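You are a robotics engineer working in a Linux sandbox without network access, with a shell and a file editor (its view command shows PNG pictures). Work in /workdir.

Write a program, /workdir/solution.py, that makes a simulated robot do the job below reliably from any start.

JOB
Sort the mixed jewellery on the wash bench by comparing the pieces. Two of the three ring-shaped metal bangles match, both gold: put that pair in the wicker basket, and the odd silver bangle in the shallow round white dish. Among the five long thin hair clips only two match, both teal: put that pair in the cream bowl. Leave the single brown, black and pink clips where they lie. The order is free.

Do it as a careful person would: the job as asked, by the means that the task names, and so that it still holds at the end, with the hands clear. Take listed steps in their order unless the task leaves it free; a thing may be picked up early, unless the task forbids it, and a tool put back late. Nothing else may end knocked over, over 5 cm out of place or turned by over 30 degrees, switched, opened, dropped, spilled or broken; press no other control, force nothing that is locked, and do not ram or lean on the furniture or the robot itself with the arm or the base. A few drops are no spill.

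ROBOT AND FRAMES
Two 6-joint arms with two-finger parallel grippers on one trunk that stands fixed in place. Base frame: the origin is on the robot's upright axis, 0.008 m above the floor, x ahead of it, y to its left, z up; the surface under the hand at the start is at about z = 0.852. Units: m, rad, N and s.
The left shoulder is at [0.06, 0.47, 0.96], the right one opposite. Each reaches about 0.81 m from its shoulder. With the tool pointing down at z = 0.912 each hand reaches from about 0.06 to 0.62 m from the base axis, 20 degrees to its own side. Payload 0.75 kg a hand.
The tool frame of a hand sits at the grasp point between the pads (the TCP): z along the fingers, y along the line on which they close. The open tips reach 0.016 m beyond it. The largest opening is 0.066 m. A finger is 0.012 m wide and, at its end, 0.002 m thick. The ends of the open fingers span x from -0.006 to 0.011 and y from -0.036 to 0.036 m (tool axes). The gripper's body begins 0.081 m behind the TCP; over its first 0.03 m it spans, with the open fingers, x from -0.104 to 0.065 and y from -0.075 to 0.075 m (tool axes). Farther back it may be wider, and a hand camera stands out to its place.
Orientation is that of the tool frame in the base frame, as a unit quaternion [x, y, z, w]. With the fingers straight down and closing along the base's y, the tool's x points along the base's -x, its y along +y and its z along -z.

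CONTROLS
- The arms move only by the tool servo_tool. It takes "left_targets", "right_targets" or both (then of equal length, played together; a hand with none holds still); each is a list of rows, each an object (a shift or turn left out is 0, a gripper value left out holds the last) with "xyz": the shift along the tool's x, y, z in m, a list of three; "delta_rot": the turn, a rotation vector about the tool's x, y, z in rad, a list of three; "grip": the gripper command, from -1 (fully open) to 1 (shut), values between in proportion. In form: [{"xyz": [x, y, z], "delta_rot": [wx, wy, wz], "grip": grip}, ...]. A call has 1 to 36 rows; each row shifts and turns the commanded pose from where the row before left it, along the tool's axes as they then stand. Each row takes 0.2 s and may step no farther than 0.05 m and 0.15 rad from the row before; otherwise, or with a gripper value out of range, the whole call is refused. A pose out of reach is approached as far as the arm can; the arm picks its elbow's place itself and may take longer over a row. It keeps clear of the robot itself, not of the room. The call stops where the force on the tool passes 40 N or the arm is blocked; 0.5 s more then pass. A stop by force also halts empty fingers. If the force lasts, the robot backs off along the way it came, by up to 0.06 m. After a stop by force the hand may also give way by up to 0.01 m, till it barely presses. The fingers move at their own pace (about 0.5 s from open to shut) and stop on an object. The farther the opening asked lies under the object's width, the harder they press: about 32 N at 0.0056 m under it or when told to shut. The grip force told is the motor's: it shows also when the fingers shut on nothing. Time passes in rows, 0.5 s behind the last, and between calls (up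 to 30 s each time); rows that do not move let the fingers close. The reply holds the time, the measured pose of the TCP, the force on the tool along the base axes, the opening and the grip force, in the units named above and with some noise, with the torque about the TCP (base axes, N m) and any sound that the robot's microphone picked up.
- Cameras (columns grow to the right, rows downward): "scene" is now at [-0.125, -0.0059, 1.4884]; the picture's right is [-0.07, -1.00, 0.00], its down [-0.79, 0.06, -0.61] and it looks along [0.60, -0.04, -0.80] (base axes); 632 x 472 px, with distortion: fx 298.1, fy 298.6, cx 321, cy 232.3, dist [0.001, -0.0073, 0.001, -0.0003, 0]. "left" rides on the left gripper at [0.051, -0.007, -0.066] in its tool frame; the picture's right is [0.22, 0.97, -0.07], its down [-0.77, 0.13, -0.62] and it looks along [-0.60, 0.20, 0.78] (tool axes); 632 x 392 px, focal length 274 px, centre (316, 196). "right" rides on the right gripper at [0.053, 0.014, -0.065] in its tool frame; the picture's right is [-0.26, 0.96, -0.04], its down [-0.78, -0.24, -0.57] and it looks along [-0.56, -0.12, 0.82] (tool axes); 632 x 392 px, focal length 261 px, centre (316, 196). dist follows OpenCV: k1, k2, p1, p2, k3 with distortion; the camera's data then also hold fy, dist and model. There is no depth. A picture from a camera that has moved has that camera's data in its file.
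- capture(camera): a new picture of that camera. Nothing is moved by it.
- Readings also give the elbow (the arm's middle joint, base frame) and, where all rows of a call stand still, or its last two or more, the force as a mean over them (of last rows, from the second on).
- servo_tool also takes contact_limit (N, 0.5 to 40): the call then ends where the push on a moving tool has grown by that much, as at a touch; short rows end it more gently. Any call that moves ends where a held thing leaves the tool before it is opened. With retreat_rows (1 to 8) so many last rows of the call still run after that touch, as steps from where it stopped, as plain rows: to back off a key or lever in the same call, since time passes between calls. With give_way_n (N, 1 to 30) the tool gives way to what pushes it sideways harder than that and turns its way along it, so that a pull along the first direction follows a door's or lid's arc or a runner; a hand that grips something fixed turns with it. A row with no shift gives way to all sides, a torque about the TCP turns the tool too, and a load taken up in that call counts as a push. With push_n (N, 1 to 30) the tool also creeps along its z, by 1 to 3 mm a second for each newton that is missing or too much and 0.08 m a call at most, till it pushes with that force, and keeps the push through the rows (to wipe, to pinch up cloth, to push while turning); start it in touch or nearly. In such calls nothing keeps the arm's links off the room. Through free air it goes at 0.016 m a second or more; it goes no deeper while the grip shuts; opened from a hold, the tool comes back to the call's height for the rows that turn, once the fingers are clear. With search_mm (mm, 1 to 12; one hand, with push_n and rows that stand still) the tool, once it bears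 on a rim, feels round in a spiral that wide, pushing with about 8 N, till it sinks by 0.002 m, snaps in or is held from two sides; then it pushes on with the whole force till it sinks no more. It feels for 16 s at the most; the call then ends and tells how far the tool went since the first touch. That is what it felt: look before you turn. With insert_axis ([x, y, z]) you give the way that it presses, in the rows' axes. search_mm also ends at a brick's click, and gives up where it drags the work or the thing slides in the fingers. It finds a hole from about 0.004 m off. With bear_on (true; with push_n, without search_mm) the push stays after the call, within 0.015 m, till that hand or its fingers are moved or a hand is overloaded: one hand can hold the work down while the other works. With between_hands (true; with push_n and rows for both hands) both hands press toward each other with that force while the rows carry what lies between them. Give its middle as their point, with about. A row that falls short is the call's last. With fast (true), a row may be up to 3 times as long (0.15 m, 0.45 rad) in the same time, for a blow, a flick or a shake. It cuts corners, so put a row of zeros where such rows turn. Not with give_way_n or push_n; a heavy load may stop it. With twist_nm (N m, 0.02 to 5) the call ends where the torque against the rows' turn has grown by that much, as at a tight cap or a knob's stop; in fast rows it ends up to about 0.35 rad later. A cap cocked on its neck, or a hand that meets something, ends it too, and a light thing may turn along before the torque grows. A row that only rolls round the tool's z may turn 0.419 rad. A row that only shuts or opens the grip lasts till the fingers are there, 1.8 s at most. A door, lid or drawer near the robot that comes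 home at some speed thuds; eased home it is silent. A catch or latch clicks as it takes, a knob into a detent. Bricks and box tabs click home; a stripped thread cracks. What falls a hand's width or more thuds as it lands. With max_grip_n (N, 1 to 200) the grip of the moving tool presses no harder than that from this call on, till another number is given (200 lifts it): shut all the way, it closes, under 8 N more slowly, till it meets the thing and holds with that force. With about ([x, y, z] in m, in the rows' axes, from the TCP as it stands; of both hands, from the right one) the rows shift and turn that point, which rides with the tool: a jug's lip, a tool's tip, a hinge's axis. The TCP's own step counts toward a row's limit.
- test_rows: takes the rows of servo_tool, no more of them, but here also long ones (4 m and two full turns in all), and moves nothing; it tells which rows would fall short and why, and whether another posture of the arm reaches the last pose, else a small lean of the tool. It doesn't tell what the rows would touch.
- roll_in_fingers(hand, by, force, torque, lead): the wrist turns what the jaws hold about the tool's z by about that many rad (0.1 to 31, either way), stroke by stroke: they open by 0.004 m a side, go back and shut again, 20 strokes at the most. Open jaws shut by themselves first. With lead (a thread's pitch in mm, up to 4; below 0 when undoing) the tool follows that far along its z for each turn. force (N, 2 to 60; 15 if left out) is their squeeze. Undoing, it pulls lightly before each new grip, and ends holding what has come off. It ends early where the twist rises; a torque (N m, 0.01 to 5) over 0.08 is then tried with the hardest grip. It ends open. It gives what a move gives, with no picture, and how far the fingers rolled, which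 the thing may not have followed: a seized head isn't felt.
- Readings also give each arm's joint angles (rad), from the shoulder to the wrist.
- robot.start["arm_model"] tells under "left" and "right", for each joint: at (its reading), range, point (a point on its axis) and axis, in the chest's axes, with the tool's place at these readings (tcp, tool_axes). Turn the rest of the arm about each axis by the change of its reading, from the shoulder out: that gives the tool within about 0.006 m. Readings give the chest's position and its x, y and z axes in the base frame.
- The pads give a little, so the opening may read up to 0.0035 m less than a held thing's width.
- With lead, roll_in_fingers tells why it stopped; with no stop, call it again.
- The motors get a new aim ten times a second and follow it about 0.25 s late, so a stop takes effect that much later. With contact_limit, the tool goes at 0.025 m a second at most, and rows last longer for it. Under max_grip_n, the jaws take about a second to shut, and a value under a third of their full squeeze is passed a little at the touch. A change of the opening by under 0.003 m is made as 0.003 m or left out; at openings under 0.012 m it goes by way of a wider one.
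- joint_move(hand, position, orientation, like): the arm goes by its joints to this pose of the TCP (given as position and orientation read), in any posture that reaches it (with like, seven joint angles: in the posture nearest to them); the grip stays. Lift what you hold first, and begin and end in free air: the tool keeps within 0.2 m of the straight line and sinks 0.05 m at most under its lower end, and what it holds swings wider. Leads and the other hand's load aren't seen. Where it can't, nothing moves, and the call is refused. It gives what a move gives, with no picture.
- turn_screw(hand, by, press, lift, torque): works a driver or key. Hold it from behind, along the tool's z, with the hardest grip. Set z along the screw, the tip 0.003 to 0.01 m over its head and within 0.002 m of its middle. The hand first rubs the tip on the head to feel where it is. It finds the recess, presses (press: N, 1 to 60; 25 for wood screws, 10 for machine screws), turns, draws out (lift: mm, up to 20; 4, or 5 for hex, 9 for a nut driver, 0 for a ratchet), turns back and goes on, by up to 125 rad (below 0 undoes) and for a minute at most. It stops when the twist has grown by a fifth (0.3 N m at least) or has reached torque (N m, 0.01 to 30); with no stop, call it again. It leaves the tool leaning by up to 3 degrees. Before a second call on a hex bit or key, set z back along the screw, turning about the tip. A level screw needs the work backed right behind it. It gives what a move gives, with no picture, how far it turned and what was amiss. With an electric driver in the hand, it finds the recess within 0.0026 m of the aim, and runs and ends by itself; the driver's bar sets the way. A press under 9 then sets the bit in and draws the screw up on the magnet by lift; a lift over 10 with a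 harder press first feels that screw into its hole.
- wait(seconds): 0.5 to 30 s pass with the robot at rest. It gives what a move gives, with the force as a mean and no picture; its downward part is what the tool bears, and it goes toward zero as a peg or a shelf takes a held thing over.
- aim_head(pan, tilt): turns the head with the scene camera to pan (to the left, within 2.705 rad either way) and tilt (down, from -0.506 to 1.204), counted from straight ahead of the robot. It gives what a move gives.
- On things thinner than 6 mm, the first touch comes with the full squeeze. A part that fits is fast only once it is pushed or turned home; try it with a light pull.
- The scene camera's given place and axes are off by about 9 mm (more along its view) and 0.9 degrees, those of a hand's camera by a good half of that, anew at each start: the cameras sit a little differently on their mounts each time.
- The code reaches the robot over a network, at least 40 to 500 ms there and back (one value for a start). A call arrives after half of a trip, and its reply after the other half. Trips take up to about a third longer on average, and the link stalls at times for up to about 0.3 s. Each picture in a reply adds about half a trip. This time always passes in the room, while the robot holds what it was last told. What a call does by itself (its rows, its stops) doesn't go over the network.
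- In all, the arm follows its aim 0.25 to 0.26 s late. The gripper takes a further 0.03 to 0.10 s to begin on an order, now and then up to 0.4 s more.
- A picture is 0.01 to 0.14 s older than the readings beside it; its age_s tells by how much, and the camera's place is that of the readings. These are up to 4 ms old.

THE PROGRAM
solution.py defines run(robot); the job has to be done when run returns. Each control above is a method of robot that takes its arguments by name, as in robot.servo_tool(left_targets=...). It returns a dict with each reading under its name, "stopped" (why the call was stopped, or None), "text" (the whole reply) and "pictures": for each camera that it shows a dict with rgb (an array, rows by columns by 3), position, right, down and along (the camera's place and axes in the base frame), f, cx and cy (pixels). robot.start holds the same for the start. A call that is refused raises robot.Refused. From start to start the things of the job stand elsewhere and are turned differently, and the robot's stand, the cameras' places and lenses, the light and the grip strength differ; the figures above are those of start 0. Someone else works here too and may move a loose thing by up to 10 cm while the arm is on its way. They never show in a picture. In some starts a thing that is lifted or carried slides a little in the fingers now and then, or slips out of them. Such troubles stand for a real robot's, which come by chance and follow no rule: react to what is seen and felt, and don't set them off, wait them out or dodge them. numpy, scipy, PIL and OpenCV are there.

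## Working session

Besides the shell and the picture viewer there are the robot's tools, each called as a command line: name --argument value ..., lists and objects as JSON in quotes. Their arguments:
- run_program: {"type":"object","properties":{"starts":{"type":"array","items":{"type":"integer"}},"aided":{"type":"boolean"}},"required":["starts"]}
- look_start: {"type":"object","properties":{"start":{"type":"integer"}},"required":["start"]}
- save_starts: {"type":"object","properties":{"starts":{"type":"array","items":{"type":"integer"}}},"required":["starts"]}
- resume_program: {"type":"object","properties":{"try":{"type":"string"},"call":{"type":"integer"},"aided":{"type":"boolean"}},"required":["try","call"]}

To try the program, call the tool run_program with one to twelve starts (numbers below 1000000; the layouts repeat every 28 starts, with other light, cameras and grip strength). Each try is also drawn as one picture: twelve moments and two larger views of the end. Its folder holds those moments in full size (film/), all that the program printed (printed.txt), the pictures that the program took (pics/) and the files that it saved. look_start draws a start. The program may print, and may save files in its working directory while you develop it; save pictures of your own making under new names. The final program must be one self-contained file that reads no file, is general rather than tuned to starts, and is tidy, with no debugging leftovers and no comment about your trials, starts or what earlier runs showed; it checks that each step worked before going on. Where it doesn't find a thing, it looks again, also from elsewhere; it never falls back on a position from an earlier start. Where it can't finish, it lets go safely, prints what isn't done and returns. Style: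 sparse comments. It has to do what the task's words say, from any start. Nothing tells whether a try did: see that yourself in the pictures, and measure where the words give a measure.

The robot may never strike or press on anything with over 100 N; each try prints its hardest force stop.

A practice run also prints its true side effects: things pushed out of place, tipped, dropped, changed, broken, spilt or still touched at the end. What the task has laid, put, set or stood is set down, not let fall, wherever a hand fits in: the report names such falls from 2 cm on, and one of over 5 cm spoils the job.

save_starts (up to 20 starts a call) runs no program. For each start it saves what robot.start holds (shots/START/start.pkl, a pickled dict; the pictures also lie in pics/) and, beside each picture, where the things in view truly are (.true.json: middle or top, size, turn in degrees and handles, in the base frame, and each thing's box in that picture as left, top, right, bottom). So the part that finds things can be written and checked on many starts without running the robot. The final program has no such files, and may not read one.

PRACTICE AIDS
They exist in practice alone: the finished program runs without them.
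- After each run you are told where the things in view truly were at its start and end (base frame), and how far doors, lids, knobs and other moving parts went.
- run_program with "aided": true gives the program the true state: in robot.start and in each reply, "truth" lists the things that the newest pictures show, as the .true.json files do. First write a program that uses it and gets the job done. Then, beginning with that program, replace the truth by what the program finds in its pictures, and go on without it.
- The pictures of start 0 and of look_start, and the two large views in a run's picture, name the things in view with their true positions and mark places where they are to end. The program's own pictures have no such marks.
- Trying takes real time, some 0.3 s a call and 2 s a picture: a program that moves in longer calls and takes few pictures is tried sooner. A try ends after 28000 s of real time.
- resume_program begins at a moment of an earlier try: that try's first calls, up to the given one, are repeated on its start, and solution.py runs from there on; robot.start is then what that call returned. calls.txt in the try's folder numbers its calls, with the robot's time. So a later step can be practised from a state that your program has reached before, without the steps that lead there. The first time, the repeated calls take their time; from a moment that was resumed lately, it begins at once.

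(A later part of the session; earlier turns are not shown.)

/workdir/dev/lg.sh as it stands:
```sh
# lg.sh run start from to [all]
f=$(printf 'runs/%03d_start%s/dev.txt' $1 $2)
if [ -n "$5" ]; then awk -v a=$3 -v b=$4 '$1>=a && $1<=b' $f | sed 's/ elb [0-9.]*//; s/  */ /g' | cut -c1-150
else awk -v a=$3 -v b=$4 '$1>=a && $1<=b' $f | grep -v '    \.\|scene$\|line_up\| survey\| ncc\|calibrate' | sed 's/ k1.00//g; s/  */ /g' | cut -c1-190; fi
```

run_program --starts '[47,44,62,71,82,101,103,59,60,63]' --aided true

```text
start 47: the program ran to its end; ended at 364 s after 337 calls; force stops 0; side effects: none; picture: runs/026_start47/film.png
truly, at the start (base frame, m): bangle middle [0.524, 0.295, 0.874], turned -93.0 degrees; guest basket top [0.434, 0.125, 0.874], turned -175.0 degrees; bangle middle [0.425, 0.345, 0.874], turned -88.0 degrees; hair clip middle [0.474, -0.309, 0.869], turned -130.0 degrees; salts bowl top [0.452, -0.12, 0.872], turned -105.0 degrees; hair clip middle [0.429, -0.228, 0.869], turned 174.0 degrees; bangle middle [0.555, -0.095, 0.874], turned 179.0 degrees; spare soap dish top [0.645, 0.062, 0.872], turned -77.0 degrees; hair clip middle [0.423, -0.413, 0.869], turned 117.0 degrees; hair clip middle [0.461, 0.49, 0.869], turned 117.0 degrees; hair clip middle [0.323, -0.205, 0.869], turned -110.0 degrees; hair clip jaw middle [0.324, -0.203, 0.876], turned to -0.0 degrees (shut 0.0, open 19.0); salts bowl middle [0.452, -0.12, 0.892], turned -105.0 degrees; hair clip jaw middle [0.432, -0.228, 0.876], turned to -0.0 degrees (shut 0.0, open 19.0); guest basket middle [0.434, 0.125, 0.892], turned -175.0 degrees; hair clip jaw middle [0.462, 0.488, 0.876], turned to -0.0 degrees (shut 0.0, open 19.0)
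truly, at the end (base frame, m): bangle middle [0.4, 0.147, 0.88], turned -29.0 degrees; guest basket top [0.437, 0.147, 0.874], turned -168.0 degrees; bangle middle [0.476, 0.17, 0.88], turned -121.0 degrees; hair clip middle [0.448, -0.123, 0.887], turned -137.0 degrees; salts bowl top [0.452, -0.119, 0.872], turned -103.0 degrees; bangle middle [0.643, 0.061, 0.879], turned 160.0 degrees; spare soap dish top [0.645, 0.062, 0.872], turned -77.0 degrees; hair clip middle [0.423, -0.413, 0.869], turned 117.0 degrees; hair clip middle [0.461, 0.49, 0.869], turned 117.0 degrees; hair clip middle [0.323, -0.205, 0.869], turned -110.0 degrees; hair clip jaw middle [0.424, -0.415, 0.876], turned to -0.0 degrees (shut 0.0, open 19.0); hair clip jaw middle [0.462, 0.488, 0.876], turned to -0.0 degrees (shut 0.0, open 19.0); hair clip jaw middle [0.324, -0.203, 0.876], turned to -0.0 degrees (shut 0.0, open 19.0); hand lotion pump middle [0.613, -0.474, 1.035], slid to -0.0 (shut 0.0, open 0.013); monday lid middle [0.542, -0.597, 0.886], turned to -0.0 degrees (shut 0.0, open 120.0); pot lid middle [0.573, -0.312, 0.908], turned -95.0 degrees
truly, parts that move: hair clip jaw turns from 0 (shut) to 19 (open) degrees: -0 at the start, -0 to -0 on the way, -0 at the end; hair clip jaw turns from 0 (shut) to 19 (open) degrees: -0 at the start, -0 to -0 on the way, -0 at the end; hair clip jaw turns from 0 (shut) to 19 (open) degrees: -0 at the start, -0 to -0 on the way, -0 at the end; hair clip jaw turns from 0 (shut) to 19 (open) degrees: -0 at the start, -0 to -0 on the way, -0 at the end; hair clip jaw turns from 0 (shut) to 19 (open) degrees: -0 at the start, -0 to -0 on the way, -0 at the end; hand lotion pump slides from 0 (shut) to 13 (open) mm: -0 at the start, -0 to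 -0 on the way, -0 at the end; soap blanks drawer slides from 0 (shut) to 328 (open) mm: 0 at the start, 0 to 0 on the way, 0 at the end; hair clip jaw turns from 0 (shut) to 19 (open) degrees: -0 at the start, -0 to -0 on the way, -0 at the end
A move ended early: stopped in row 8 (right hand): the held thing left the tool; the commanded pose is now the measured one
The teal clip slipped out of the fingers.
All five pieces are sorted.

start 44: the program ran to its end; ended at 265 s after 244 calls; force stops 0; side effects: hair clip was dropped, not set down; hair clip was let fall 5 cm into its place; picture: runs/026_start44/film.png
truly, at the start (base frame, m): bangle middle [0.405, 0.333, 0.875], turned 42.0 degrees; guest basket top [0.336, 0.143, 0.875], turned 5.0 degrees; bangle middle [0.282, 0.359, 0.875], turned -89.0 degrees; hair clip middle [0.377, -0.153, 0.871], turned -21.0 degrees; salts bowl top [0.386, -0.064, 0.874], turned -94.0 degrees; hair clip middle [0.311, -0.251, 0.871], turned 87.0 degrees; bangle middle [0.542, -0.02, 0.875], turned -159.0 degrees; spare soap dish top [0.575, 0.108, 0.873], turned -82.0 degrees; hair clip middle [0.402, 0.478, 0.871], turned -31.0 degrees; hair clip middle [0.311, -0.12, 0.871], turned -93.0 degrees; hair clip jaw middle [0.312, -0.117, 0.878], turned to -0.0 degrees (shut 0.0, open 19.0); salts bowl middle [0.386, -0.064, 0.896], turned -94.0 degrees; guest basket middle [0.336, 0.143, 0.895], turned 5.0 degrees; hair clip jaw middle [0.374, -0.152, 0.878], turned to -0.0 degrees (shut 0.0, open 19.0); water jug middle [0.554, 0.28, 0.932], turned -124.0 degrees; hair clip jaw middle [0.311, -0.254, 0.878], turned to -0.0 degrees (shut 0.0, open 19.0)
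truly, at the end (base frame, m): bangle middle [0.303, 0.153, 0.881], turned 59.0 degrees; guest basket top [0.337, 0.142, 0.875], turned 5.0 degrees; bangle middle [0.383, 0.166, 0.881], turned -122.0 degrees; hair clip middle [0.37, -0.078, 0.897], turned -86.0 degrees; salts bowl top [0.386, -0.067, 0.874], turned -93.0 degrees; bangle middle [0.585, 0.116, 0.88], turned -168.0 degrees; spare soap dish top [0.583, 0.114, 0.873], turned -70.0 degrees; hair clip middle [0.43, -0.295, 0.871], turned 147.0 degrees; hair clip middle [0.402, 0.478, 0.871], turned -31.0 degrees; hair clip middle [0.311, -0.12, 0.871], turned -93.0 degrees; hair clip jaw middle [0.399, 0.48, 0.878], turned to -0.0 degrees (shut 0.0, open 19.0); wooden spatula middle [0.488, 0.469, 0.871], turned -80.0 degrees; hair clip jaw middle [0.432, -0.297, 0.878], turned to -0.0 degrees (shut 0.0, open 19.0); face mask cup middle [0.556, 0.445, 0.899], turned -84.0 degrees; guest basket middle [0.337, 0.142, 0.895], turned 5.0 degrees; water jug middle [0.554, 0.28, 0.932], turned -124.0 degrees
truly, parts that move: hair clip jaw turns from 0 (shut) to 19 (open) degrees: -0 at the start, -0 to -0 on the way, -0 at the end; hair clip jaw turns from 0 (shut) to 19 (open) degrees: -0 at the start, -0 to -0 on the way, -0 at the end; hair clip jaw turns from 0 (shut) to 19 (open) degrees: -0 at the start, -0 to -0 on the way, -0 at the end; hair clip jaw turns from 0 (shut) to 19 (open) degrees: -0 at the start, -0 to -0 on the way, -0 at the end; hair clip jaw turns from 0 (shut) to 19 (open) degrees: -0 at the start, -0 to -0 on the way, -0 at the end; hair clip jaw turns from 0 (shut) to 19 (open) degrees: -0 at the start, -0 to -0 on the way, -0 at the end; soap blanks drawer slides from 0 (shut)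 to 328 (open) mm: 0 at the start, 0 to 0 on the way, 0 at the end; hair clip jaw turns from 0 (shut) to 19 (open) degrees: -0 at the start, -0 to -0 on the way, -0 at the end
A move ended early: stopped in row 6 (right hand): the held thing left the tool; the commanded pose is now the measured one
The teal clip slipped out of the fingers.
All five pieces are sorted.

start 62: the program ran to its end; ended at 394 s after 290 calls; force stops 0; side effects: salts bowl was pushed out of place; picture: runs/026_start62/film.png
truly, at the start (base frame, m): bangle middle [0.404, 0.239, 0.864], turned -89.0 degrees; guest basket top [0.387, 0.08, 0.864], turned 6.0 degrees; bangle middle [0.293, 0.272, 0.864], turned -108.0 degrees; salts bowl top [0.371, -0.101, 0.863], turned 4.0 degrees; hair clip middle [0.302, -0.192, 0.86], turned -84.0 degrees; bangle middle [0.516, -0.204, 0.864], turned -175.0 degrees; spare soap dish top [0.581, 0.085, 0.863], turned -72.0 degrees; hair clip middle [0.478, -0.379, 0.86], turned -166.0 degrees; hair clip middle [0.314, 0.38, 0.86], turned 33.0 degrees; hair clip middle [0.27, -0.089, 0.86], turned 49.0 degrees; hair clip jaw middle [0.269, -0.091, 0.867], turned to -0.0 degrees (shut 0.0, open 19.0); salts bowl middle [0.371, -0.101, 0.883], turned 4.0 degrees; hair clip jaw middle [0.302, -0.189, 0.867], turned to -0.0 degrees (shut 0.0, open 19.0); guest basket middle [0.387, 0.08, 0.882], turned 6.0 degrees; hair clip jaw middle [0.312, 0.379, 0.867], turned to -0.0 degrees (shut 0.0, open 19.0); hair clip jaw middle [0.439, -0.309, 0.867], turned to -0.0 degrees (shut 0.0, open 19.0)
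truly, at the end (base frame, m): bangle middle [0.351, 0.07, 0.87], turned -50.0 degrees; guest basket top [0.387, 0.082, 0.864], turned 6.0 degrees; bangle middle [0.422, 0.088, 0.87], turned -114.0 degrees; salts bowl top [0.398, -0.048, 0.863], turned 6.0 degrees; hair clip middle [0.395, -0.049, 0.883], turned -97.0 degrees; bangle middle [0.58, 0.082, 0.869], turned -112.0 degrees; spare soap dish top [0.581, 0.085, 0.863], turned -72.0 degrees; hair clip middle [0.478, -0.379, 0.86], turned -166.0 degrees; hair clip middle [0.314, 0.38, 0.86], turned 33.0 degrees; hair clip middle [0.27, -0.089, 0.86], turned 49.0 degrees; hair clip jaw middle [0.312, 0.379, 0.867], turned to -0.0 degrees (shut 0.0, open 19.0); hair clip jaw middle [0.48, -0.378, 0.867], turned to -0.0 degrees (shut 0.0, open 19.0); hand lotion pump middle [0.589, -0.471, 1.025], slid to -0.0 (shut 0.0, open 0.013); wooden spatula middle [0.531, 0.408, 0.86], turned -87.0 degrees; pot lid middle [0.536, -0.312, 0.898], turned -91.0 degrees; monday lid middle [0.528, -0.597, 0.877], turned to -0.0 degrees (shut 0.0, open 120.0)
truly, parts that move: hair clip jaw turns from 0 (shut) to 19 (open) degrees: -0 at the start, -0 to -0 on the way, -0 at the end; hair clip jaw turns from 0 (shut) to 19 (open) degrees: -0 at the start, -0 to -0 on the way, -0 at the end; hair clip jaw turns from 0 (shut) to 19 (open) degrees: -0 at the start, -0 to -0 on the way, -0 at the end; hair clip jaw turns from 0 (shut) to 19 (open) degrees: -0 at the start, -0 to -0 on the way, -0 at the end; hair clip jaw turns from 0 (shut) to 19 (open) degrees: -0 at the start, -0 to -0 on the way, -0 at the end; hand lotion pump slides from 0 (shut) to 13 (open) mm: -0 at the start, -0 to -0 on the way, -0 at the end; soap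 blanks drawer slides from 0 (shut) to 328 (open) mm: 0 at the start, 0 to 0 on the way, 0 at the end; hair clip jaw turns from 0 (shut) to 19 (open) degrees: -0 at the start, -0 to -0 on the way, -0 at the end
All five pieces are sorted.

start 71: the program ran to its end; ended at 524 s after 304 calls; force stops 0; side effects: none; picture: runs/026_start71/film.png
truly, at the start (base frame, m): bangle middle [0.463, 0.304, 0.862], turned -84.0 degrees; guest basket top [0.395, 0.111, 0.862], turned -6.0 degrees; bangle middle [0.32, 0.267, 0.862], turned 101.0 degrees; salts bowl top [0.455, -0.089, 0.861], turned -67.0 degrees; hair clip middle [0.51, -0.275, 0.858], turned 129.0 degrees; bangle middle [0.581, -0.03, 0.862], turned -80.0 degrees; spare soap dish top [0.61, 0.071, 0.86], turned -67.0 degrees; hair clip middle [0.54, -0.382, 0.858], turned -90.0 degrees; hair clip middle [0.334, 0.327, 0.858], turned -18.0 degrees; hair clip middle [0.359, -0.089, 0.858], turned -69.0 degrees; hair clip jaw middle [0.358, -0.086, 0.865], turned to -0.0 degrees (shut 0.0, open 19.0); guest basket middle [0.395, 0.111, 0.881], turned -6.0 degrees; salts bowl middle [0.455, -0.089, 0.882], turned -67.0 degrees; hair clip jaw middle [0.331, 0.327, 0.865], turned to -0.0 degrees (shut 0.0, open 19.0); hair clip jaw middle [0.556, -0.109, 0.865], turned to -0.0 degrees (shut 0.0, open 19.0); hair clip jaw middle [0.512, -0.277, 0.865], turned to -0.0 degrees (shut 0.0, open 19.0)
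truly, at the end (base frame, m): bangle middle [0.348, 0.122, 0.868], turned -34.0 degrees; guest basket top [0.395, 0.111, 0.862], turned -6.0 degrees; bangle middle [0.435, 0.097, 0.868], turned 72.0 degrees; hair clip middle [0.444, -0.1, 0.887], turned -79.0 degrees; salts bowl top [0.455, -0.089, 0.861], turned -68.0 degrees; bangle middle [0.608, 0.069, 0.867], turned -51.0 degrees; spare soap dish top [0.611, 0.071, 0.86], turned -67.0 degrees; hair clip middle [0.54, -0.382, 0.858], turned -90.0 degrees; hair clip middle [0.334, 0.327, 0.858], turned -18.0 degrees; hair clip middle [0.359, -0.089, 0.858], turned -69.0 degrees; hair clip jaw middle [0.331, 0.327, 0.865], turned to -0.0 degrees (shut 0.0, open 19.0); wooden spatula middle [0.54, 0.427, 0.858], turned -80.0 degrees; hair clip jaw middle [0.54, -0.379, 0.865], turned to -0.0 degrees (shut 0.0, open 19.0); cleaning sponge middle [0.548, 0.629, 0.874]; face mask cup middle [0.608, 0.404, 0.886], turned -84.0 degrees; guest basket middle [0.395, 0.111, 0.881], turned -6.0 degrees
truly, parts that move: hair clip jaw turns from 0 (shut) to 19 (open) degrees: -0 at the start, -0 to -0 on the way, -0 at the end; hair clip jaw turns from 0 (shut) to 19 (open) degrees: -0 at the start, -0 to -0 on the way, -0 at the end; hair clip jaw turns from 0 (shut) to 19 (open) degrees: -0 at the start, -0 to -0 on the way, -0 at the end; hair clip jaw turns from 0 (shut) to 19 (open) degrees: -0 at the start, -0 to -0 on the way, -0 at the end; hair clip jaw turns from 0 (shut) to 19 (open) degrees: -0 at the start, -0 to -0 on the way, -0 at the end; soap blanks drawer slides from 0 (shut) to 328 (open) mm: 0 at the start, 0 to 0 on the way, 0 at the end; hair clip jaw turns from 0 (shut) to 19 (open) degrees: -0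 at the start, -0 to -0 on the way, -0 at the end; oils drawer slides from 0 (shut) to 328 (open) mm: 0 at the start, 0 to 0 on the way, 0 at the end
All five pieces are sorted.

start 82: the program ran to its end; ended at 258 s after 254 calls; force stops 0; side effects: none; picture: runs/026_start82/film.png
truly, at the start (base frame, m): bangle middle [0.499, 0.38, 0.867], turned 178.0 degrees; guest basket top [0.444, 0.202, 0.867], turned -6.0 degrees; bangle middle [0.386, 0.372, 0.867], turned 0.0 degrees; hair clip middle [0.494, -0.14, 0.862], turned -75.0 degrees; salts bowl top [0.436, -0.01, 0.866], turned -83.0 degrees; hair clip middle [0.325, -0.211, 0.862], turned 25.0 degrees; bangle middle [0.559, 0.003, 0.867], turned 81.0 degrees; spare soap dish top [0.626, 0.147, 0.865], turned -98.0 degrees; hair clip middle [0.42, -0.162, 0.862], turned 147.0 degrees; hair clip middle [0.313, 0.014, 0.862], turned 118.0 degrees; hair clip jaw middle [0.314, 0.012, 0.87], turned to -0.0 degrees (shut 0.0, open 19.0); hair clip jaw middle [0.323, -0.212, 0.87], turned to -0.0 degrees (shut 0.0, open 19.0); salts bowl middle [0.436, -0.01, 0.888], turned -83.0 degrees; hair clip jaw middle [0.423, -0.164, 0.87], turned to -0.0 degrees (shut 0.0, open 19.0); guest basket middle [0.444, 0.202, 0.885], turned -6.0 degrees; hair clip jaw middle [0.493, -0.137, 0.87], turned to -0.0 degrees (shut 0.0, open 19.0)
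truly, at the end (base frame, m): bangle middle [0.487, 0.199, 0.873], turned 140.0 degrees; guest basket top [0.444, 0.202, 0.867], turned -6.0 degrees; bangle middle [0.412, 0.188, 0.873], turned -41.0 degrees; hair clip middle [0.434, -0.007, 0.901], turned -70.0 degrees; salts bowl top [0.436, -0.01, 0.866], turned -83.0 degrees; hair clip middle [0.437, -0.009, 0.888], turned 45.0 degrees; bangle middle [0.624, 0.148, 0.872], turned 64.0 degrees; spare soap dish top [0.626, 0.147, 0.865], turned -98.0 degrees; hair clip middle [0.42, -0.162, 0.862], turned 147.0 degrees; hair clip middle [0.516, 0.47, 0.862], turned 47.0 degrees; hair clip middle [0.313, 0.014, 0.862], turned 118.0 degrees; hair clip jaw middle [0.514, 0.468, 0.87], turned to -0.0 degrees (shut 0.0, open 19.0); monday lid middle [0.525, -0.503, 0.878], turned to -0.0 degrees (shut 0.0, open 120.0); tuesday lid middle [0.524, -0.524, 0.878], turned to -0.0 degrees (shut 0.0, open 120.0); wednesday lid middle [0.522, -0.544, 0.878], turned to -0.0 degrees (shut 0.0, open 120.0); hand lotion pump middle [0.6, -0.381, 1.027], slid to -0.0 (shut 0.0, open 0.013)
truly, parts that move: hair clip jaw turns from 0 (shut) to 19 (open) degrees: -0 at the start, -0 to -0 on the way, -0 at the end; hair clip jaw turns from 0 (shut) to 19 (open) degrees: -0 at the start, -0 to -0 on the way, -0 at the end; hair clip jaw turns from 0 (shut) to 19 (open) degrees: -0 at the start, -0 to -0 on the way, -0 at the end; hair clip jaw turns from 0 (shut) to 19 (open) degrees: -0 at the start, -0 to -0 on the way, -0 at the end; hair clip jaw turns from 0 (shut) to 19 (open) degrees: -0 at the start, -0 to -0 on the way, -0 at the end; monday lid turns from 0 (shut) to 120 (open) degrees: -0 at the start, -0 to -0 on the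 way, -0 at the end; tuesday lid turns from 0 (shut) to 120 (open) degrees: -0 at the start, -0 to -0 on the way, -0 at the end; wednesday lid turns from 0 (shut) to 120 (open) degrees: -0 at the start, -0 to -0 on the way, -0 at the end
All five pieces are sorted.

start 101: the program ran to its end; ended at 498 s after 361 calls; force stops 0; side effects: none; picture: runs/026_start101/film.png
truly, at the start (base frame, m): bangle middle [0.491, 0.281, 0.867], turned -89.0 degrees; guest basket top [0.395, 0.122, 0.867], turned 175.0 degrees; bangle middle [0.353, 0.285, 0.867], turned -68.0 degrees; hair clip middle [0.535, -0.23, 0.863], turned 19.0 degrees; salts bowl top [0.433, -0.144, 0.866], turned 80.0 degrees; bangle middle [0.553, -0.115, 0.867], turned -26.0 degrees; spare soap dish top [0.603, 0.049, 0.866], turned -74.0 degrees; hair clip middle [0.481, -0.328, 0.863], turned -154.0 degrees; hair clip middle [0.313, -0.14, 0.863], turned 86.0 degrees; guest basket middle [0.395, 0.122, 0.887], turned 175.0 degrees; hair clip jaw middle [0.313, -0.143, 0.87], turned to -0.0 degrees (shut 0.0, open 19.0); salts bowl middle [0.433, -0.144, 0.885], turned 80.0 degrees; hair clip jaw middle [0.358, -0.362, 0.87], turned to -0.0 degrees (shut 0.0, open 19.0); hair clip jaw middle [0.532, -0.231, 0.87], turned to -0.0 degrees (shut 0.0, open 19.0); hair clip jaw middle [0.483, -0.327, 0.87], turned to -0.0 degrees (shut 0.0, open 19.0); spare soap dish middle [0.603, 0.049, 0.875], turned -74.0 degrees
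truly, at the end (base frame, m): bangle middle [0.439, 0.13, 0.873], turned -52.0 degrees; guest basket top [0.397, 0.123, 0.867], turned 175.0 degrees; bangle middle [0.358, 0.113, 0.873], turned -82.0 degrees; hair clip middle [0.422, -0.136, 0.895], turned 51.0 degrees; salts bowl top [0.433, -0.144, 0.866], turned 80.0 degrees; bangle middle [0.605, 0.047, 0.872], turned -49.0 degrees; spare soap dish top [0.603, 0.049, 0.866], turned -74.0 degrees; hair clip middle [0.481, -0.328, 0.863], turned -154.0 degrees; hair clip middle [0.313, -0.14, 0.863], turned 86.0 degrees; hair clip jaw middle [0.456, 0.411, 0.87], turned to -0.0 degrees (shut 0.0, open 19.0); hair clip jaw middle [0.483, -0.327, 0.87], turned to -0.0 degrees (shut 0.0, open 19.0); hand lotion pump middle [0.633, -0.476, 1.028], slid to -0.0 (shut 0.0, open 0.013); hair clip jaw middle [0.313, -0.143, 0.87], turned to -0.0 degrees (shut 0.0, open 19.0); wooden spatula middle [0.576, 0.403, 0.863], turned -87.0 degrees; pot lid middle [0.58, -0.317, 0.9], turned -91.0 degrees; hair clip jaw middle [0.421, -0.138, 0.902], turned to -0.0 degrees (shut 0.0, open 19.0)
truly, parts that move: hair clip jaw turns from 0 (shut) to 19 (open) degrees: -0 at the start, -0 to -0 on the way, -0 at the end; hair clip jaw turns from 0 (shut) to 19 (open) degrees: -0 at the start, -0 to -0 on the way, -0 at the end; hair clip jaw turns from 0 (shut) to 19 (open) degrees: -0 at the start, -0 to -0 on the way, -0 at the end; hair clip jaw turns from 0 (shut) to 19 (open) degrees: -0 at the start, -0 to -0 on the way, -0 at the end; hair clip jaw turns from 0 (shut) to 19 (open) degrees: -0 at the start, -0 to -0 on the way, -0 at the end; hand lotion pump slides from 0 (shut) to 13 (open) mm: -0 at the start, -0 to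 -0 on the way, -0 at the end; soap blanks drawer slides from 0 (shut) to 328 (open) mm: 0 at the start, 0 to 0 on the way, 0 at the end; hair clip jaw turns from 0 (shut) to 19 (open) degrees: -0 at the start, -0 to -0 on the way, -0 at the end
A move ended early: stopped in row 3 (right hand): the held thing left the tool; the commanded pose is now the measured one
The teal clip slipped out of the fingers.
All five pieces are sorted.

start 103: the program ran to its end; ended at 327 s after 306 calls; force stops 0; side effects: water jug was pushed out of place; picture: runs/026_start103/film.png
truly, at the start (base frame, m): bangle middle [0.524, 0.295, 0.874], turned -93.0 degrees; guest basket top [0.434, 0.126, 0.874], turned -175.0 degrees; bangle middle [0.425, 0.345, 0.874], turned -88.0 degrees; hair clip middle [0.474, -0.309, 0.869], turned -130.0 degrees; salts bowl top [0.452, -0.12, 0.872], turned -105.0 degrees; hair clip middle [0.429, -0.228, 0.869], turned 174.0 degrees; bangle middle [0.555, -0.095, 0.874], turned 179.0 degrees; spare soap dish top [0.645, 0.062, 0.872], turned -77.0 degrees; hair clip middle [0.423, -0.413, 0.869], turned 117.0 degrees; hair clip middle [0.461, 0.49, 0.869], turned 117.0 degrees; hair clip middle [0.323, -0.205, 0.869], turned -110.0 degrees; hair clip jaw middle [0.324, -0.203, 0.876], turned to -0.0 degrees (shut 0.0, open 19.0); salts bowl middle [0.452, -0.12, 0.892], turned -105.0 degrees; hair clip jaw middle [0.432, -0.228, 0.876], turned to -0.0 degrees (shut 0.0, open 19.0); guest basket middle [0.434, 0.126, 0.892], turned -175.0 degrees; hair clip jaw middle [0.462, 0.488, 0.876], turned to -0.0 degrees (shut 0.0, open 19.0)
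truly, at the end (base frame, m): bangle middle [0.468, 0.135, 0.88], turned -44.0 degrees; guest basket top [0.432, 0.123, 0.874], turned -175.0 degrees; bangle middle [0.391, 0.102, 0.88], turned -126.0 degrees; hair clip middle [0.447, -0.124, 0.887], turned -130.0 degrees; salts bowl top [0.451, -0.12, 0.872], turned -105.0 degrees; hair clip middle [0.456, -0.115, 0.896], turned 143.0 degrees; bangle middle [0.642, 0.062, 0.879], turned 139.0 degrees; spare soap dish top [0.645, 0.062, 0.872], turned -77.0 degrees; hair clip middle [0.423, -0.413, 0.869], turned 117.0 degrees; hair clip middle [0.461, 0.49, 0.869], turned 117.0 degrees; hair clip middle [0.323, -0.205, 0.869], turned -110.0 degrees; hair clip jaw middle [0.424, -0.415, 0.876], turned to -0.0 degrees (shut 0.0, open 19.0); hair clip jaw middle [0.462, 0.488, 0.876], turned to -0.0 degrees (shut 0.0, open 19.0); hair clip jaw middle [0.324, -0.203, 0.876], turned to -0.0 degrees (shut 0.0, open 19.0); hand lotion pump middle [0.613, -0.474, 1.035], slid to -0.0 (shut 0.0, open 0.013); monday lid middle [0.542, -0.597, 0.886], turned to -0.0 degrees (shut 0.0, open 120.0)
truly, parts that move: hair clip jaw turns from 0 (shut) to 19 (open) degrees: -0 at the start, -0 to -0 on the way, -0 at the end; hair clip jaw turns from 0 (shut) to 19 (open) degrees: -0 at the start, -0 to -0 on the way, -0 at the end; hair clip jaw turns from 0 (shut) to 19 (open) degrees: -0 at the start, -0 to -0 on the way, -0 at the end; hair clip jaw turns from 0 (shut) to 19 (open) degrees: -0 at the start, -0 to -0 on the way, -0 at the end; hair clip jaw turns from 0 (shut) to 19 (open) degrees: -0 at the start, -0 to -0 on the way, -0 at the end; hand lotion pump slides from 0 (shut) to 13 (open) mm: -0 at the start,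 -0 to -0 on the way, -0 at the end; soap blanks drawer slides from 0 (shut) to 328 (open) mm: 0 at the start, 0 to 0 on the way, 0 at the end; hair clip jaw turns from 0 (shut) to 19 (open) degrees: -0 at the start, -0 to -0 on the way, -0 at the end
All five pieces are sorted.

start 59: the program ran to its end; ended at 244 s after 255 calls; force stops 0; side effects: none; picture: runs/026_start59/film.png
truly, at the start (base frame, m): bangle middle [0.445, 0.311, 0.868], turned 2.0 degrees; guest basket top [0.374, 0.116, 0.869], turned -1.0 degrees; bangle middle [0.297, 0.365, 0.868], turned 86.0 degrees; hair clip middle [0.403, -0.204, 0.864], turned -83.0 degrees; salts bowl top [0.362, -0.073, 0.867], turned -99.0 degrees; hair clip middle [0.347, -0.16, 0.864], turned 12.0 degrees; bangle middle [0.496, -0.092, 0.868], turned -165.0 degrees; spare soap dish top [0.571, 0.06, 0.867], turned -89.0 degrees; hair clip middle [0.31, -0.306, 0.864], turned -176.0 degrees; hair clip middle [0.365, 0.393, 0.864], turned 80.0 degrees; hair clip middle [0.285, -0.047, 0.864], turned 88.0 degrees; hair clip jaw middle [0.285, -0.05, 0.872], turned to -0.0 degrees (shut 0.0, open 19.0); salts bowl middle [0.362, -0.073, 0.889], turned -99.0 degrees; guest basket middle [0.374, 0.116, 0.888], turned -1.0 degrees; hair clip jaw middle [0.344, -0.161, 0.872], turned to -0.0 degrees (shut 0.0, open 19.0); hair clip jaw middle [0.402, -0.201, 0.872], turned to -0.0 degrees (shut 0.0, open 19.0)
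truly, at the end (base frame, m): bangle middle [0.327, 0.13, 0.875], turned 47.0 degrees; guest basket top [0.374, 0.116, 0.869], turned -1.0 degrees; bangle middle [0.415, 0.113, 0.875], turned 98.0 degrees; hair clip middle [0.36, -0.083, 0.883], turned -89.0 degrees; salts bowl top [0.362, -0.077, 0.867], turned -102.0 degrees; bangle middle [0.573, 0.062, 0.873], turned -173.0 degrees; spare soap dish top [0.572, 0.06, 0.867], turned -89.0 degrees; hair clip middle [0.31, -0.306, 0.864], turned -176.0 degrees; hair clip middle [0.365, 0.393, 0.864], turned 80.0 degrees; hair clip middle [0.285, -0.047, 0.864], turned 88.0 degrees; hair clip jaw middle [0.364, 0.39, 0.872], turned to -0.0 degrees (shut 0.0, open 19.0); hair clip jaw middle [0.313, -0.306, 0.872], turned to -0.0 degrees (shut 0.0, open 19.0); hand lotion pump middle [0.581, -0.441, 1.029], slid to -0.0 (shut 0.0, open 0.013); monday lid middle [0.519, -0.567, 0.881], turned to -0.0 degrees (shut 0.0, open 120.0); wooden spatula middle [0.526, 0.439, 0.864], turned -87.0 degrees; tuesday lid middle [0.519, -0.589, 0.881], turned to -0.0 degrees (shut 0.0, open 120.0)
truly, parts that move: hair clip jaw turns from 0 (shut) to 19 (open) degrees: -0 at the start, -0 to -0 on the way, -0 at the end; hair clip jaw turns from 0 (shut) to 19 (open) degrees: -0 at the start, -0 to -0 on the way, -0 at the end; hair clip jaw turns from 0 (shut) to 19 (open) degrees: -0 at the start, -0 to -0 on the way, -0 at the end; hair clip jaw turns from 0 (shut) to 19 (open) degrees: -0 at the start, -0 to -0 on the way, -0 at the end; hair clip jaw turns from 0 (shut) to 19 (open) degrees: -0 at the start, -0 to -0 on the way, -0 at the end; hand lotion pump slides from 0 (shut) to 13 (open) mm: -0 at the start, -0 to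 -0 on the way, -0 at the end; monday lid turns from 0 (shut) to 120 (open) degrees: -0 at the start, -0 to -0 on the way, -0 at the end; soap blanks drawer slides from 0 (shut) to 328 (open) mm: 0 at the start, 0 to 0 on the way, 0 at the end
All five pieces are sorted.

start 60: the program ran to its end; ended at 318 s after 257 calls; force stops 0; side effects: none; picture: runs/026_start60/film.png
truly, at the start (base frame, m): bangle middle [0.431, 0.2, 0.87], turned 80.0 degrees; guest basket top [0.38, 0.047, 0.87], turned -10.0 degrees; bangle middle [0.326, 0.241, 0.87], turned -45.0 degrees; hair clip middle [0.445, -0.354, 0.866], turned -55.0 degrees; salts bowl top [0.366, -0.154, 0.869], turned 74.0 degrees; hair clip middle [0.338, -0.295, 0.866], turned 139.0 degrees; bangle middle [0.508, -0.15, 0.87], turned 36.0 degrees; spare soap dish top [0.569, -0.01, 0.869], turned -78.0 degrees; hair clip middle [0.323, -0.349, 0.866], turned 30.0 degrees; hair clip middle [0.441, 0.372, 0.866], turned -71.0 degrees; hair clip middle [0.259, -0.181, 0.866], turned 90.0 degrees; guest basket middle [0.38, 0.047, 0.89], turned -10.0 degrees; hair clip jaw middle [0.259, -0.184, 0.873], turned to -0.0 degrees (shut 0.0, open 19.0); salts bowl middle [0.366, -0.154, 0.89], turned 74.0 degrees; hair clip jaw middle [0.34, -0.297, 0.873], turned to -0.0 degrees (shut 0.0, open 19.0); hair clip jaw middle [0.321, -0.351, 0.873], turned to -0.0 degrees (shut 0.0, open 19.0)
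truly, at the end (base frame, m): bangle middle [0.43, 0.053, 0.876], turned 94.0 degrees; guest basket top [0.38, 0.047, 0.87], turned -10.0 degrees; bangle middle [0.339, 0.047, 0.876], turned -93.0 degrees; hair clip middle [0.348, -0.158, 0.892], turned -90.0 degrees; salts bowl top [0.355, -0.156, 0.869], turned 80.0 degrees; hair clip middle [0.36, -0.158, 0.885], turned 175.0 degrees; bangle middle [0.568, -0.012, 0.875], turned 30.0 degrees; spare soap dish top [0.569, -0.011, 0.869], turned -79.0 degrees; hair clip middle [0.323, -0.349, 0.866], turned 30.0 degrees; hair clip middle [0.441, 0.372, 0.866], turned -71.0 degrees; hair clip middle [0.259, -0.181, 0.866], turned 90.0 degrees; hair clip jaw middle [0.321, -0.351, 0.873], turned to -0.0 degrees (shut 0.0, open 19.0); hair clip jaw middle [0.44, 0.375, 0.873], turned to -0.0 degrees (shut 0.0, open 19.0); pot lid middle [0.523, -0.368, 0.908], turned -92.0 degrees; hand lotion pump middle [0.572, -0.528, 1.031], slid to -0.0 (shut 0.0, open 0.013); hair clip jaw middle [0.259, -0.184, 0.873], turned to -0.0 degrees (shut 0.0, open 19.0)
truly, parts that move: hair clip jaw turns from 0 (shut) to 19 (open) degrees: -0 at the start, -0 to -0 on the way, -0 at the end; hair clip jaw turns from 0 (shut) to 19 (open) degrees: -0 at the start, -0 to -0 on the way, -0 at the end; hair clip jaw turns from 0 (shut) to 19 (open) degrees: -0 at the start, -0 to -0 on the way, -0 at the end; hair clip jaw turns from 0 (shut) to 19 (open) degrees: -0 at the start, -0 to -0 on the way, -0 at the end; hair clip jaw turns from 0 (shut) to 19 (open) degrees: -0 at the start, -0 to -0 on the way, -0 at the end; soap blanks drawer slides from 0 (shut) to 328 (open) mm: 0 at the start, 0 to 0 on the way, 0 at the end; hair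 clip jaw turns from 0 (shut) to 19 (open) degrees: -0 at the start, -0 to -0 on the way, -0 at the end; hair clip jaw turns from 0 (shut) to 19 (open) degrees: -0 at the start, -0 to -0 on the way, -0 at the end
All five pieces are sorted.

start 63: the program ran to its end; ended at 379 s after 289 calls; force stops 0; side effects: none; picture: runs/026_start63/film.png
truly, at the start (base frame, m): bangle middle [0.376, 0.222, 0.866], turned -104.0 degrees; guest basket top [0.348, 0.06, 0.866], turned 3.0 degrees; bangle middle [0.264, 0.199, 0.866], turned -168.0 degrees; hair clip middle [0.311, -0.3, 0.861], turned 30.0 degrees; salts bowl top [0.367, -0.136, 0.864], turned -6.0 degrees; hair clip middle [0.366, -0.294, 0.861], turned -63.0 degrees; bangle middle [0.5, -0.082, 0.866], turned -91.0 degrees; spare soap dish top [0.553, 0.015, 0.864], turned -95.0 degrees; hair clip middle [0.245, -0.328, 0.861], turned 94.0 degrees; hair clip middle [0.394, 0.415, 0.861], turned 17.0 degrees; hair clip middle [0.235, -0.114, 0.861], turned 140.0 degrees; salts bowl middle [0.367, -0.136, 0.886], turned -6.0 degrees; guest basket middle [0.348, 0.06, 0.886], turned 3.0 degrees; hair clip jaw middle [0.238, -0.116, 0.869], turned to -0.0 degrees (shut 0.0, open 19.0); hair clip jaw middle [0.308, -0.301, 0.869], turned to -0.0 degrees (shut 0.0, open 19.0); hair clip jaw middle [0.364, -0.291, 0.869], turned to -0.0 degrees (shut 0.0, open 19.0)
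truly, at the end (base frame, m): bangle middle [0.304, 0.066, 0.872], turned -50.0 degrees; guest basket top [0.348, 0.06, 0.866], turned 3.0 degrees; bangle middle [0.389, 0.061, 0.872], turned -161.0 degrees; hair clip middle [0.369, -0.128, 0.89], turned 12.0 degrees; salts bowl top [0.369, -0.135, 0.864], turned -5.0 degrees; hair clip middle [0.371, -0.14, 0.881], turned -77.0 degrees; bangle middle [0.554, 0.012, 0.871], turned -115.0 degrees; spare soap dish top [0.553, 0.015, 0.864], turned -95.0 degrees; hair clip middle [0.245, -0.328, 0.861], turned 94.0 degrees; hair clip middle [0.394, 0.415, 0.861], turned 17.0 degrees; hair clip middle [0.235, -0.114, 0.861], turned 140.0 degrees; hair clip jaw middle [0.245, -0.331, 0.869], turned to -0.0 degrees (shut 0.0, open 19.0); hair clip jaw middle [0.392, 0.414, 0.869], turned to -0.0 degrees (shut 0.0, open 19.0); wooden spatula middle [0.483, 0.384, 0.861], turned -85.0 degrees; hand lotion pump middle [0.568, -0.493, 1.027], slid to -0.0 (shut 0.0, open 0.013); pot lid middle [0.51, -0.335, 0.902], turned -89.0 degrees
truly, parts that move: hair clip jaw turns from 0 (shut) to 19 (open) degrees: -0 at the start, -0 to -0 on the way, -0 at the end; hair clip jaw turns from 0 (shut) to 19 (open) degrees: -0 at the start, -0 to -0 on the way, -0 at the end; hair clip jaw turns from 0 (shut) to 19 (open) degrees: -0 at the start, -0 to -0 on the way, -0 at the end; hair clip jaw turns from 0 (shut) to 19 (open) degrees: -0 at the start, -0 to -0 on the way, -0 at the end; hair clip jaw turns from 0 (shut) to 19 (open) degrees: -0 at the start, -0 to -0 on the way, -0 at the end; hand lotion pump slides from 0 (shut) to 13 (open) mm: -0 at the start, -0 to -0 on the way, -0 at the end; soap blanks drawer slides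 from 0 (shut) to 328 (open) mm: 0 at the start, 0 to 0 on the way, 0 at the end; hair clip jaw turns from 0 (shut) to 19 (open) degrees: -0 at the start, -0 to -0 on the way, -0 at the end
All five pieces are sorted.
```

```bash
cd /workdir && python3 dev/brief.py 26 | grep -v ' gold ' | cut -c1-200; python3 dev/t_bk.py 26:47 26:62 26:103; cat dev/t_bk.py; grep -h RESYNC runs/026*/dev.txt | cut -c1-250
```

```text
== runs/026_start101
139 teal 0.359,-0.367 r p0 r0 c2.58 .74 .72 .66 T-1,0,1 shut10 rel2.4 rim2,2,2(0.59) set0,1,0 cov0.9
195 teal 0.534,-0.238 r p0 r-8 c5.74 .58 .69 .65 T-1,0,10 shut10 STOP@228.0 LOST@232.9
232 teal 0.539,-0.245 r p10 r-8 c7.56 .63 .70 .64 T0,0,0 shut10 rel3.2 rim6,-2,-4(0.64) set6,4,11 cov2.2
307 silver 0.556,-0.123 r p20 r0 c0.65 BENCH .84 .79 .78 T0,1,20
341 silver 0.555,-0.122 r p20 r0 c0.67 BENCH .83 .81 T1,1,3 shut4 rel0.2 set2,0,-3
412 silver 0.345,-0.032 l p28 r0 c4.47 .79 .79 T2,0,20
438 silver 0.345,-0.032 l p28 r0 c4.51 .84 .77 T-1,-1,2 shut4 rel3.9 rim-1,0,-1(0.82) set0,-2,-1 .72
== runs/026_start103
102 teal 0.472,-0.312 r p10 r0 c2.24 .75 .64 T1,0,0 shut11 rel1.6 rim6,0,-2(0.53) set0,1,1 cov0.9
145 teal 0.429,-0.231 r p10 r0 c4.20 .71 .70 T0,1,1 shut11 rel3.4 rim6,-4,-7(0.54) set3,2,10 cov2.3
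190 silver 0.558,-0.093 r p20 r8 c1.02 BENCH .74 .76 .73 T-1,2,4 shut4 rel0.2 set1,1,1
248 silver 0.358,-0.023 l p35 r0 c7.13 .77 .68 T0,-2,0 shut7 rel5.5 rim-2,0,-2(0.84) set3,-4,22 rel6.4 rim-1,-2,-3(0.80) set-2,1,-2 NONE .77
== runs/026_start44
101 teal 0.322,-0.271 r p0 r0 c1.09 .53
106 teal 0.313,-0.263 r p0 r0 c1.06 .79 .77 T-1,0,1 shut12 rel1.0 rim-14,3,-2(0.48) set0,1,0 cov1.5
143 teal 0.386,-0.169 r p10 r-8 c8.91 .70 .53 .70 T-1,1,4 shut12 rel3.4 STOP@196.0 LOST@202.2
202 silver 0.552,-0.034 l p41 r-8 c4.27 .73 .72 .72 T6,-3,12 shut7 rel2.5 rim3,-5,3(0.44) set0,1,-2 .60 I0
== runs/026_start47
119 teal 0.466,-0.293 r p10 r0 c3.19 .77 .71 .68 T0,1,-1 shut10 rel2.1 rim0,-6,2(0.59) set0,0,-1 cov0.9
168 teal 0.421,-0.215 r p10 r0 c4.05 .77 .60 T-1,-1,1 shut11 rel3.5 STOP@199.4 LOST@203.7
203 teal 0.461,-0.296 r p10 r0 c4.23 .80 .65 T0,-1,0 shut11 rel3.5 rim1,-1,2(0.53) set5,-2,4 cov1.7
259 silver 0.538,-0.078 r p20 r8 c1.06 BENCH .66 .74 T0,0,2 shut6 rel0.2 set2,0,2
315 silver 0.351,-0.021 l p41 r0 c6.48 .78 .68 T1,-2,0 shut4 rel5.6 rim-6,0,4(0.84) set0,-1,0 .65
== runs/026_start59
103 teal 0.386,-0.201 r p0 r0 c1.06 .77 .73 .72 T-1,0,1 shut12 rel0.9 rim1,-8,4(0.42) set0,1,1 cov1.1
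150 teal 0.327,-0.159 r p20 r8 c6.94 .78 .74 T-1,0,0 shut12 rel2.8 rim4,-8,-4(0.77) set3,2,1 cov2.5
197 silver 0.483,-0.090 l p41 r-8 c5.47 .85 .81 T0,-1,5 shut4 rel2.6 rim4,0,-2(0.67) set0,-2,1 .75
== runs/026_start60
145 teal 0.351,-0.279 r p0 r0 c1.98 .78 .82 T-2,0,0 shut11 rel1.1 rim1,2,-3(0.54) set0,1,-1 cov1.3
200 teal 0.457,-0.337 r p-10 r0 c4.94 .74 .69 .65 T1,0,1 shut11 rel3.2 rim4,0,-2(0.43) set-1,1,1 cov2.1
263 silver 0.527,-0.134 r p35 r0 c4.68 .84 .78 T0,2,3 shut7 rel3.5 rim-1,1,-3(0.58) set1,0,0 .69
== runs/026_start62
147 teal 0.291,-0.177 r p0 r0 c2.38 .75 .63 T0,0,0 shut11 rel2.1 rim5,-5,4(0.42) set0,1,0 cov1.0
205 teal 0.422,-0.292 r p10 r0 c3.85 .78 .60 T0,0,1 shut11 rel3.0 rim1,-1,4(0.55) set0,2,15 cov1.9
264 silver 0.495,-0.190 r p0 r0 c0.06 BENCH .81 .78 T1,1,2 shut6 rel0.1 set1,2,-2
327 silver 0.289,-0.186 l p47 r8 c5.57 .80 .77 T1,0,1 shut3 rel3.2 rim-4,-6,4(0.80) set1,0,0 .82
== runs/026_start63
114 teal 0.342,-0.279 r p0 r0 c2.03 .80 .78 .76 T-2,0,1 shut12 rel1.4 rim6,-9,1(0.63) set2,1,0 cov1.0
179 teal 0.289,-0.288 r p0 r0 c3.84 .83 .63 .72 T-1,1,0 shut12 rel3.6 rim6,-6,3(0.66) set0,-1,0 cov2.1
241 silver 0.472,-0.074 r p35 r0 c5.04 .79 .77 .75 T1,2,5 shut7 rel3.7 rim-6,-3,12(0.71) set1,0,-1 .57
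== runs/026_start71
99 teal 0.501,-0.285 r p0 r0 c2.05 .81 .71 .70 T-2,1,-1 shut11 rel1.6 rim3,7,1(0.60) set0,1,-3 cov1.2
148 teal 0.670,-0.622 r p10 r16 c15.0 NONE
170 teal 0.649,-0.622 r p10 r8 c13.0 NONE
194 silver 0.575,-0.039 l p41 r-8 c8.53 .84 NONE give@213.1
218 silver 0.625,-0.029 l p47 r16 c8.97 .59 .66 T1,-1,-3 shut4 rel3.2 rim-2,-2,-6(0.80) set0,-3,0 .75
282 teal 0.671,-0.626 r p28 r8 c16.3 NONE
307 teal 0.645,-0.622 r p10 r16 c11.8 NONE
330 teal 0.670,-0.622 r p20 r16 c16.8 NONE
354 teal 0.645,-0.622 r p-10 r-16 c12.1 NONE
377 teal 0.670,-0.622 r p-20 r-16 c17.4 NONE
401 teal 0.671,-0.624 r p-10 r-16 c16.2 NONE
426 teal 0.645,-0.622 r p20 r16 c12.1 NONE I0 I1
456 teal 0.548,-0.117 r p20 r-8 c10.8 .82 .68 .67 T-1,0,-3 shut11 rel4.4 rim-1,8,3(0.56) set0,0,-2 cov1.9
== runs/026_start82
63 teal 0.315,-0.211 r p10 r0 c1.35 .85 .73 .75 T-1,1,-3 shut12 rel1.1 rim-1,-5,-4(0.62) set1,1,0 cov1.5
155 teal 0.485,-0.139 r p10 r0 c5.58 .79 .73 .73 T2,2,-2 shut12 rel4.0 rim-11,7,3(0.33) set1,1,0 cov3.0
209 silver 0.552,0.004 l p35 r-8 c4.45 .77 .79 T1,-1,3 shut4 rel2.6 rim-2,8,-2(0.73) set0,-1,-1 .66
26:47 guest basket t 345-348 pic 51 [ 4. 22.]
26:62 salts bowl t 366-370 pic 42 [27. 52.]
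# when did the vessels move? (true places at each picture)
from rl import *
for n in sys.argv[1:]:
    last={}
    for k,e in enumerate(entries(n)):
        for t in e['truth'] or []:
            if t['name'] in('guest basket','salts bowl','spare soap dish') and 'centre' in t:
                p=np.array(t['centre'][:2]); key=t['name']
                if key in last and np.linalg.norm(p-last[key][0])>.004: print(n,key,'t %.0f-%.0f'%(last[key][1],e['t']),'pic',k,np.round(1000*(p-last[key][0])))
                last[key]=(p,e['t'])
```

```bash
cd /workdir && sh dev/lg.sh 26 101 205 229 a | grep -v 'pic\|spot\|line_up' | cut -c1-120;  sh dev/lg.sh 26 101 320 333 a | grep -v 'pic\|spot\|line_up' | cut -c1-120; sh dev/lg.sh 26 62 360 376 a | cut -c1-150; sh dev/lg.sh 26 47 341 352 a | cut -c1-150
```

```text
 205.2 . r 1 [ 0.5087 -0.2309 0.8937] lag [-2.1 1.7 1.3] F [-14.5, -8.1, -0.2] 0.0317 
 206.9 . r 1 [ 0.5086 -0.2345 0.8916] lag [-0.7 2.6 -5.9] F [12.9, 9.2, 4.2] 0.0317 
 208.0 . r 1 [ 0.5081 -0.2353 0.891 ] lag [ 0.4 2.8 -9.2] F [15.5, 10.3, 0.7] 0.0317 
 209.7 . r 1 [ 0.5074 -0.2356 0.8904] lag [-0.1 2.5 -9.8] F [16.3, 9.4, 1.5] 0.0317 
 210.8 . r 1 [ 0.5065 -0.236 0.8851] lag [-1. 2. -7.1] F [16.1, 10.4, 2.9] 0.0317 
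 211.9 . r 1 [ 0.5058 -0.2362 0.8788] lag [-1.8 1.8 -5.4] F [13.7, 9.3, 1.5] 0.0317 
 213.0 . r 1 [ 0.5072 -0.2361 0.8755] lag [-1.5 1.5 -0.6] F [9.4, 6.4, 2.8] 0.0317 
 214.0 . r 1 [ 0.5087 -0.2353 0.8745] lag [-0.1 2.2 4.5] F [5.5, 4.2, 6.0] 0.0317 
 215.1 . r 1 [ 0.5066 -0.235 0.8748] lag [-2. 0.2 -3.7] F [-16.0, -9.5, -3.1] 0.0317 
 215.1 touch [-0.0009 0.0005 0.0104]
 217.0 . r 2 [ 0.5076 -0.2343 0.8756] lag [-1. 0.8 -2.9] F [1.2, 1.9, 1.0] 0.0187 
 218.0 . r 1 [ 0.508 -0.2341 0.8755] lag [-0.7 1. -0.5] F [-9.0, -4.7, -0.7] 0.0187 
 219.1 . r 1 [ 0.5081 -0.2341 0.8755] lag [-0.6 1. 2. ] F [2.2, 1.4, 3.0] 0.0187 
 220.2 . r 1 [ 0.509 -0.2336 0.875 ] lag [0.3 1.5 4. ] F [6.9, 2.7, 5.5] 0.0187 
 221.3 . r 1 [ 0.5094 -0.2332 0.8745] lag [0.6 1.8 6. ] F [4.7, 2.8, 6.3] 0.0187 
 222.3 . r 1 [ 0.509 -0.2334 0.8708] lag [0.3 1.7 4.8] F [3.5, 1.2, 5.2] 0.0187 
 223.4 . r 1 [ 0.5081 -0.2338 0.8675] lag [0.3 1.9 4. ] F [5.8, 2.7, 4.8] 0.0187 
 224.5 . r 1 [ 0.5083 -0.2337 0.8662] lag [0.5 2. 5.2] F [5.1, 2.4, 6.0] 0.0187 
 226.0 . r 2 [ 0.5084 -0.2335 0.8657] lag [0.5 2.1 4.7] F [6.4, 5.3, 7.8] 0.0099 
 226.0 shut 0.0099
 228.0 . r 3 [ 0.5041 -0.237 0.8836] lag [ -3.2 -1. -20.2] F [0.5, 0.4, 0.6] 0 stopped in row 3 (right hand): the held t
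 320.4 . r 14 [ 0.5145 -0.1583 0.9554] lag [-3.1 -2.9 4.6] F [-16.0, -11.7, -2.7] 0.026 
 323.1 . r 4 [ 0.5587 -0.1409 0.8952] lag [-2.6 -1.3 5. ] F [-19.5, -13.4, -1.3] 0.026 
 324.1 . r 1 [ 0.5626 -0.1381 0.895 ] lag [-1.3 0.1 4.8] F [-21.5, -14.6, -3.8] 0.026 
 325.2 . r 1 [ 0.5627 -0.1387 0.895 ] lag [0.1 1.1 1.9] F [-10.3, -7.3, -2.3] 0.026 
 326.4 . r 1 [ 0.563 -0.1395 0.8952] lag [ 1.8 1.3 -0.4] F [9.5, 7.5, 2.0] 0.026 
 328.1 . r 1 [ 0.5627 -0.1437 0.8913] lag [ 1. 1.1 -6.7] F [16.9, 12.0, 0.7] 0.026 
 329.9 . r 1 [ 0.5626 -0.1437 0.8912] lag [ 0.9 1.1 -6.8] F [15.9, 12.2, 1.5] 0.026 
 330.9 . r 1 [ 0.5623 -0.1441 0.8866] lag [ 0.6 0.7 -3.4] F [15.5, 11.3, 3.0] 0.026 
 332.0 . r 1 [ 0.5643 -0.1432 0.8862] lag [1.5 1.1 4.2] F [5.7, 4.4, 4.3] 0.026 
 360.5 . l 1 [ 0.2741 -0.2236 0.8642] lag [ 1.2 -3.4 7.6] F [3.4, -14.3, 9.4] 0.01 
 361.6 . l 1 [ 0.2741 -0.2239 0.8641] lag [ 1.2 -3.6 10. ] F [4.1, -15.3, 10.8] 0.0096 
 362.6 . l 1 [ 0.2742 -0.2237 0.8645] lag [0. 0.1 2.4] F [-1.6, 8.6, 3.9] 0.01 
 364.2 . l 2 [ 0.2744 -0.2245 0.8657] lag [ 0.1 -0.6 3.5] F [-5.7, 25.1, 2.7] 0.0033 
 364.2 shut 0.0033
 365.7 . l 3 [ 0.2736 -0.2196 0.8693] lag [ -0.5 3.6 -33.8] F [-1.1, 2.8, -8.1] 0.0033 
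 365.7 pic 41 scene
 365.7 ncc dish 0.9963 1
 365.7 release 3.199 [0. 0. 0.0183] [-37.2246 -16. ]
 370.4 . l 15 [0.5182 0.0627 0.9399] lag [ -1.7 -4.8 -19.8] F [15.2, -18.7, -2.6] 0.0033 
 370.4 pic 42 scene
 370.4 pic 43 left {ngle 0.404,0.093,0.005 y-114 t0} {ngle 0.494,0.099,0.054 y-112 t19} {dish 0.563,0.090,-0.001 y-72 t0}
 370.4 rim [-0.0035 -0.0055 0.0035] 0.7996
 373.1 . l 4 [0.5808 0.0493 0.9183] lag [-5.1 -1.9 0.4] F [-19.2, 17.5, -3.2] 0.0033 
 374.2 . l 1 [0.5877 0.0508 0.9188] lag [-3.4 -2.3 0.9] F [-20.7, 18.9, -2.1] 0.0033 
 375.3 . l 1 [0.5876 0.051 0.9186] lag [-1.9 -2.4 -1.6] F [-11.6, 10.6, -1.6] 0.0033 
 341.0 . l 1 [ 0.3672 -0.0644 0.8724] lag [-0.7 -1.6 13.2] F [-6.6, -6.9, 21.2] 0.0087 
 341.8 . l 1 [ 0.3672 -0.0645 0.8724] lag [-0.7 -1.6 15.7] F [-10.5, 1.7, 22.1] 0.0087 
 342.7 . l 1 [ 0.3681 -0.0649 0.8724] lag [ 0.7 -0.3 1.9] F [-1.0, -13.6, 12.5] 0.0082 
 343.7 . l 2 [ 0.3707 -0.065 0.8742] lag [ 3.2 -0.4 3.6] F [0.2, -12.4, 12.5] 0.0041 
 343.7 shut 0.0041
 344.9 . l 3 [ 0.37 -0.0543 0.8747] lag [ 3. 9.4 -37.2] F [-1.9, 3.3, -7.2] 0.0039 
 344.9 pic 50 scene
 344.9 ncc dish 0.9959 1
 344.9 release 5.616 [0. 0. 0.0183] [-46.5082 -16. ]
 348.2 . l 11 [0.5774 0.0468 0.9507] lag [ 3. 4.9 -11.2] F [-8.8, 9.0, 1.4] 0.0037 
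 348.2 pic 51 scene
 348.2 pic 52 left {ngle 0.548,0.088,0.054 y163 t16} {dish 0.622,0.076,-0.001 y-77 t0}
 348.2 rim [-0.006 0.0005 0.0035] 0.8353
 350.1 . l 4 [0.6491 0.0365 0.9154] lag [ 2.9 4.3 -13.8] F [-25.0, 23.6, -1.8] 0.0037 
 350.9 . l 1 [0.6486 0.0348 0.9149] lag [ 5.1 7.2 -14.3] F [-23.6, 23.7, -2.4] 0.0037 
 351.7 . l 1 [0.6458 0.0313 0.9151] lag [ 4.5 6.7 -14.2] F [-24.0, 24.9, -2.0] 0.0037 
 351.7 pic 53 scene
```

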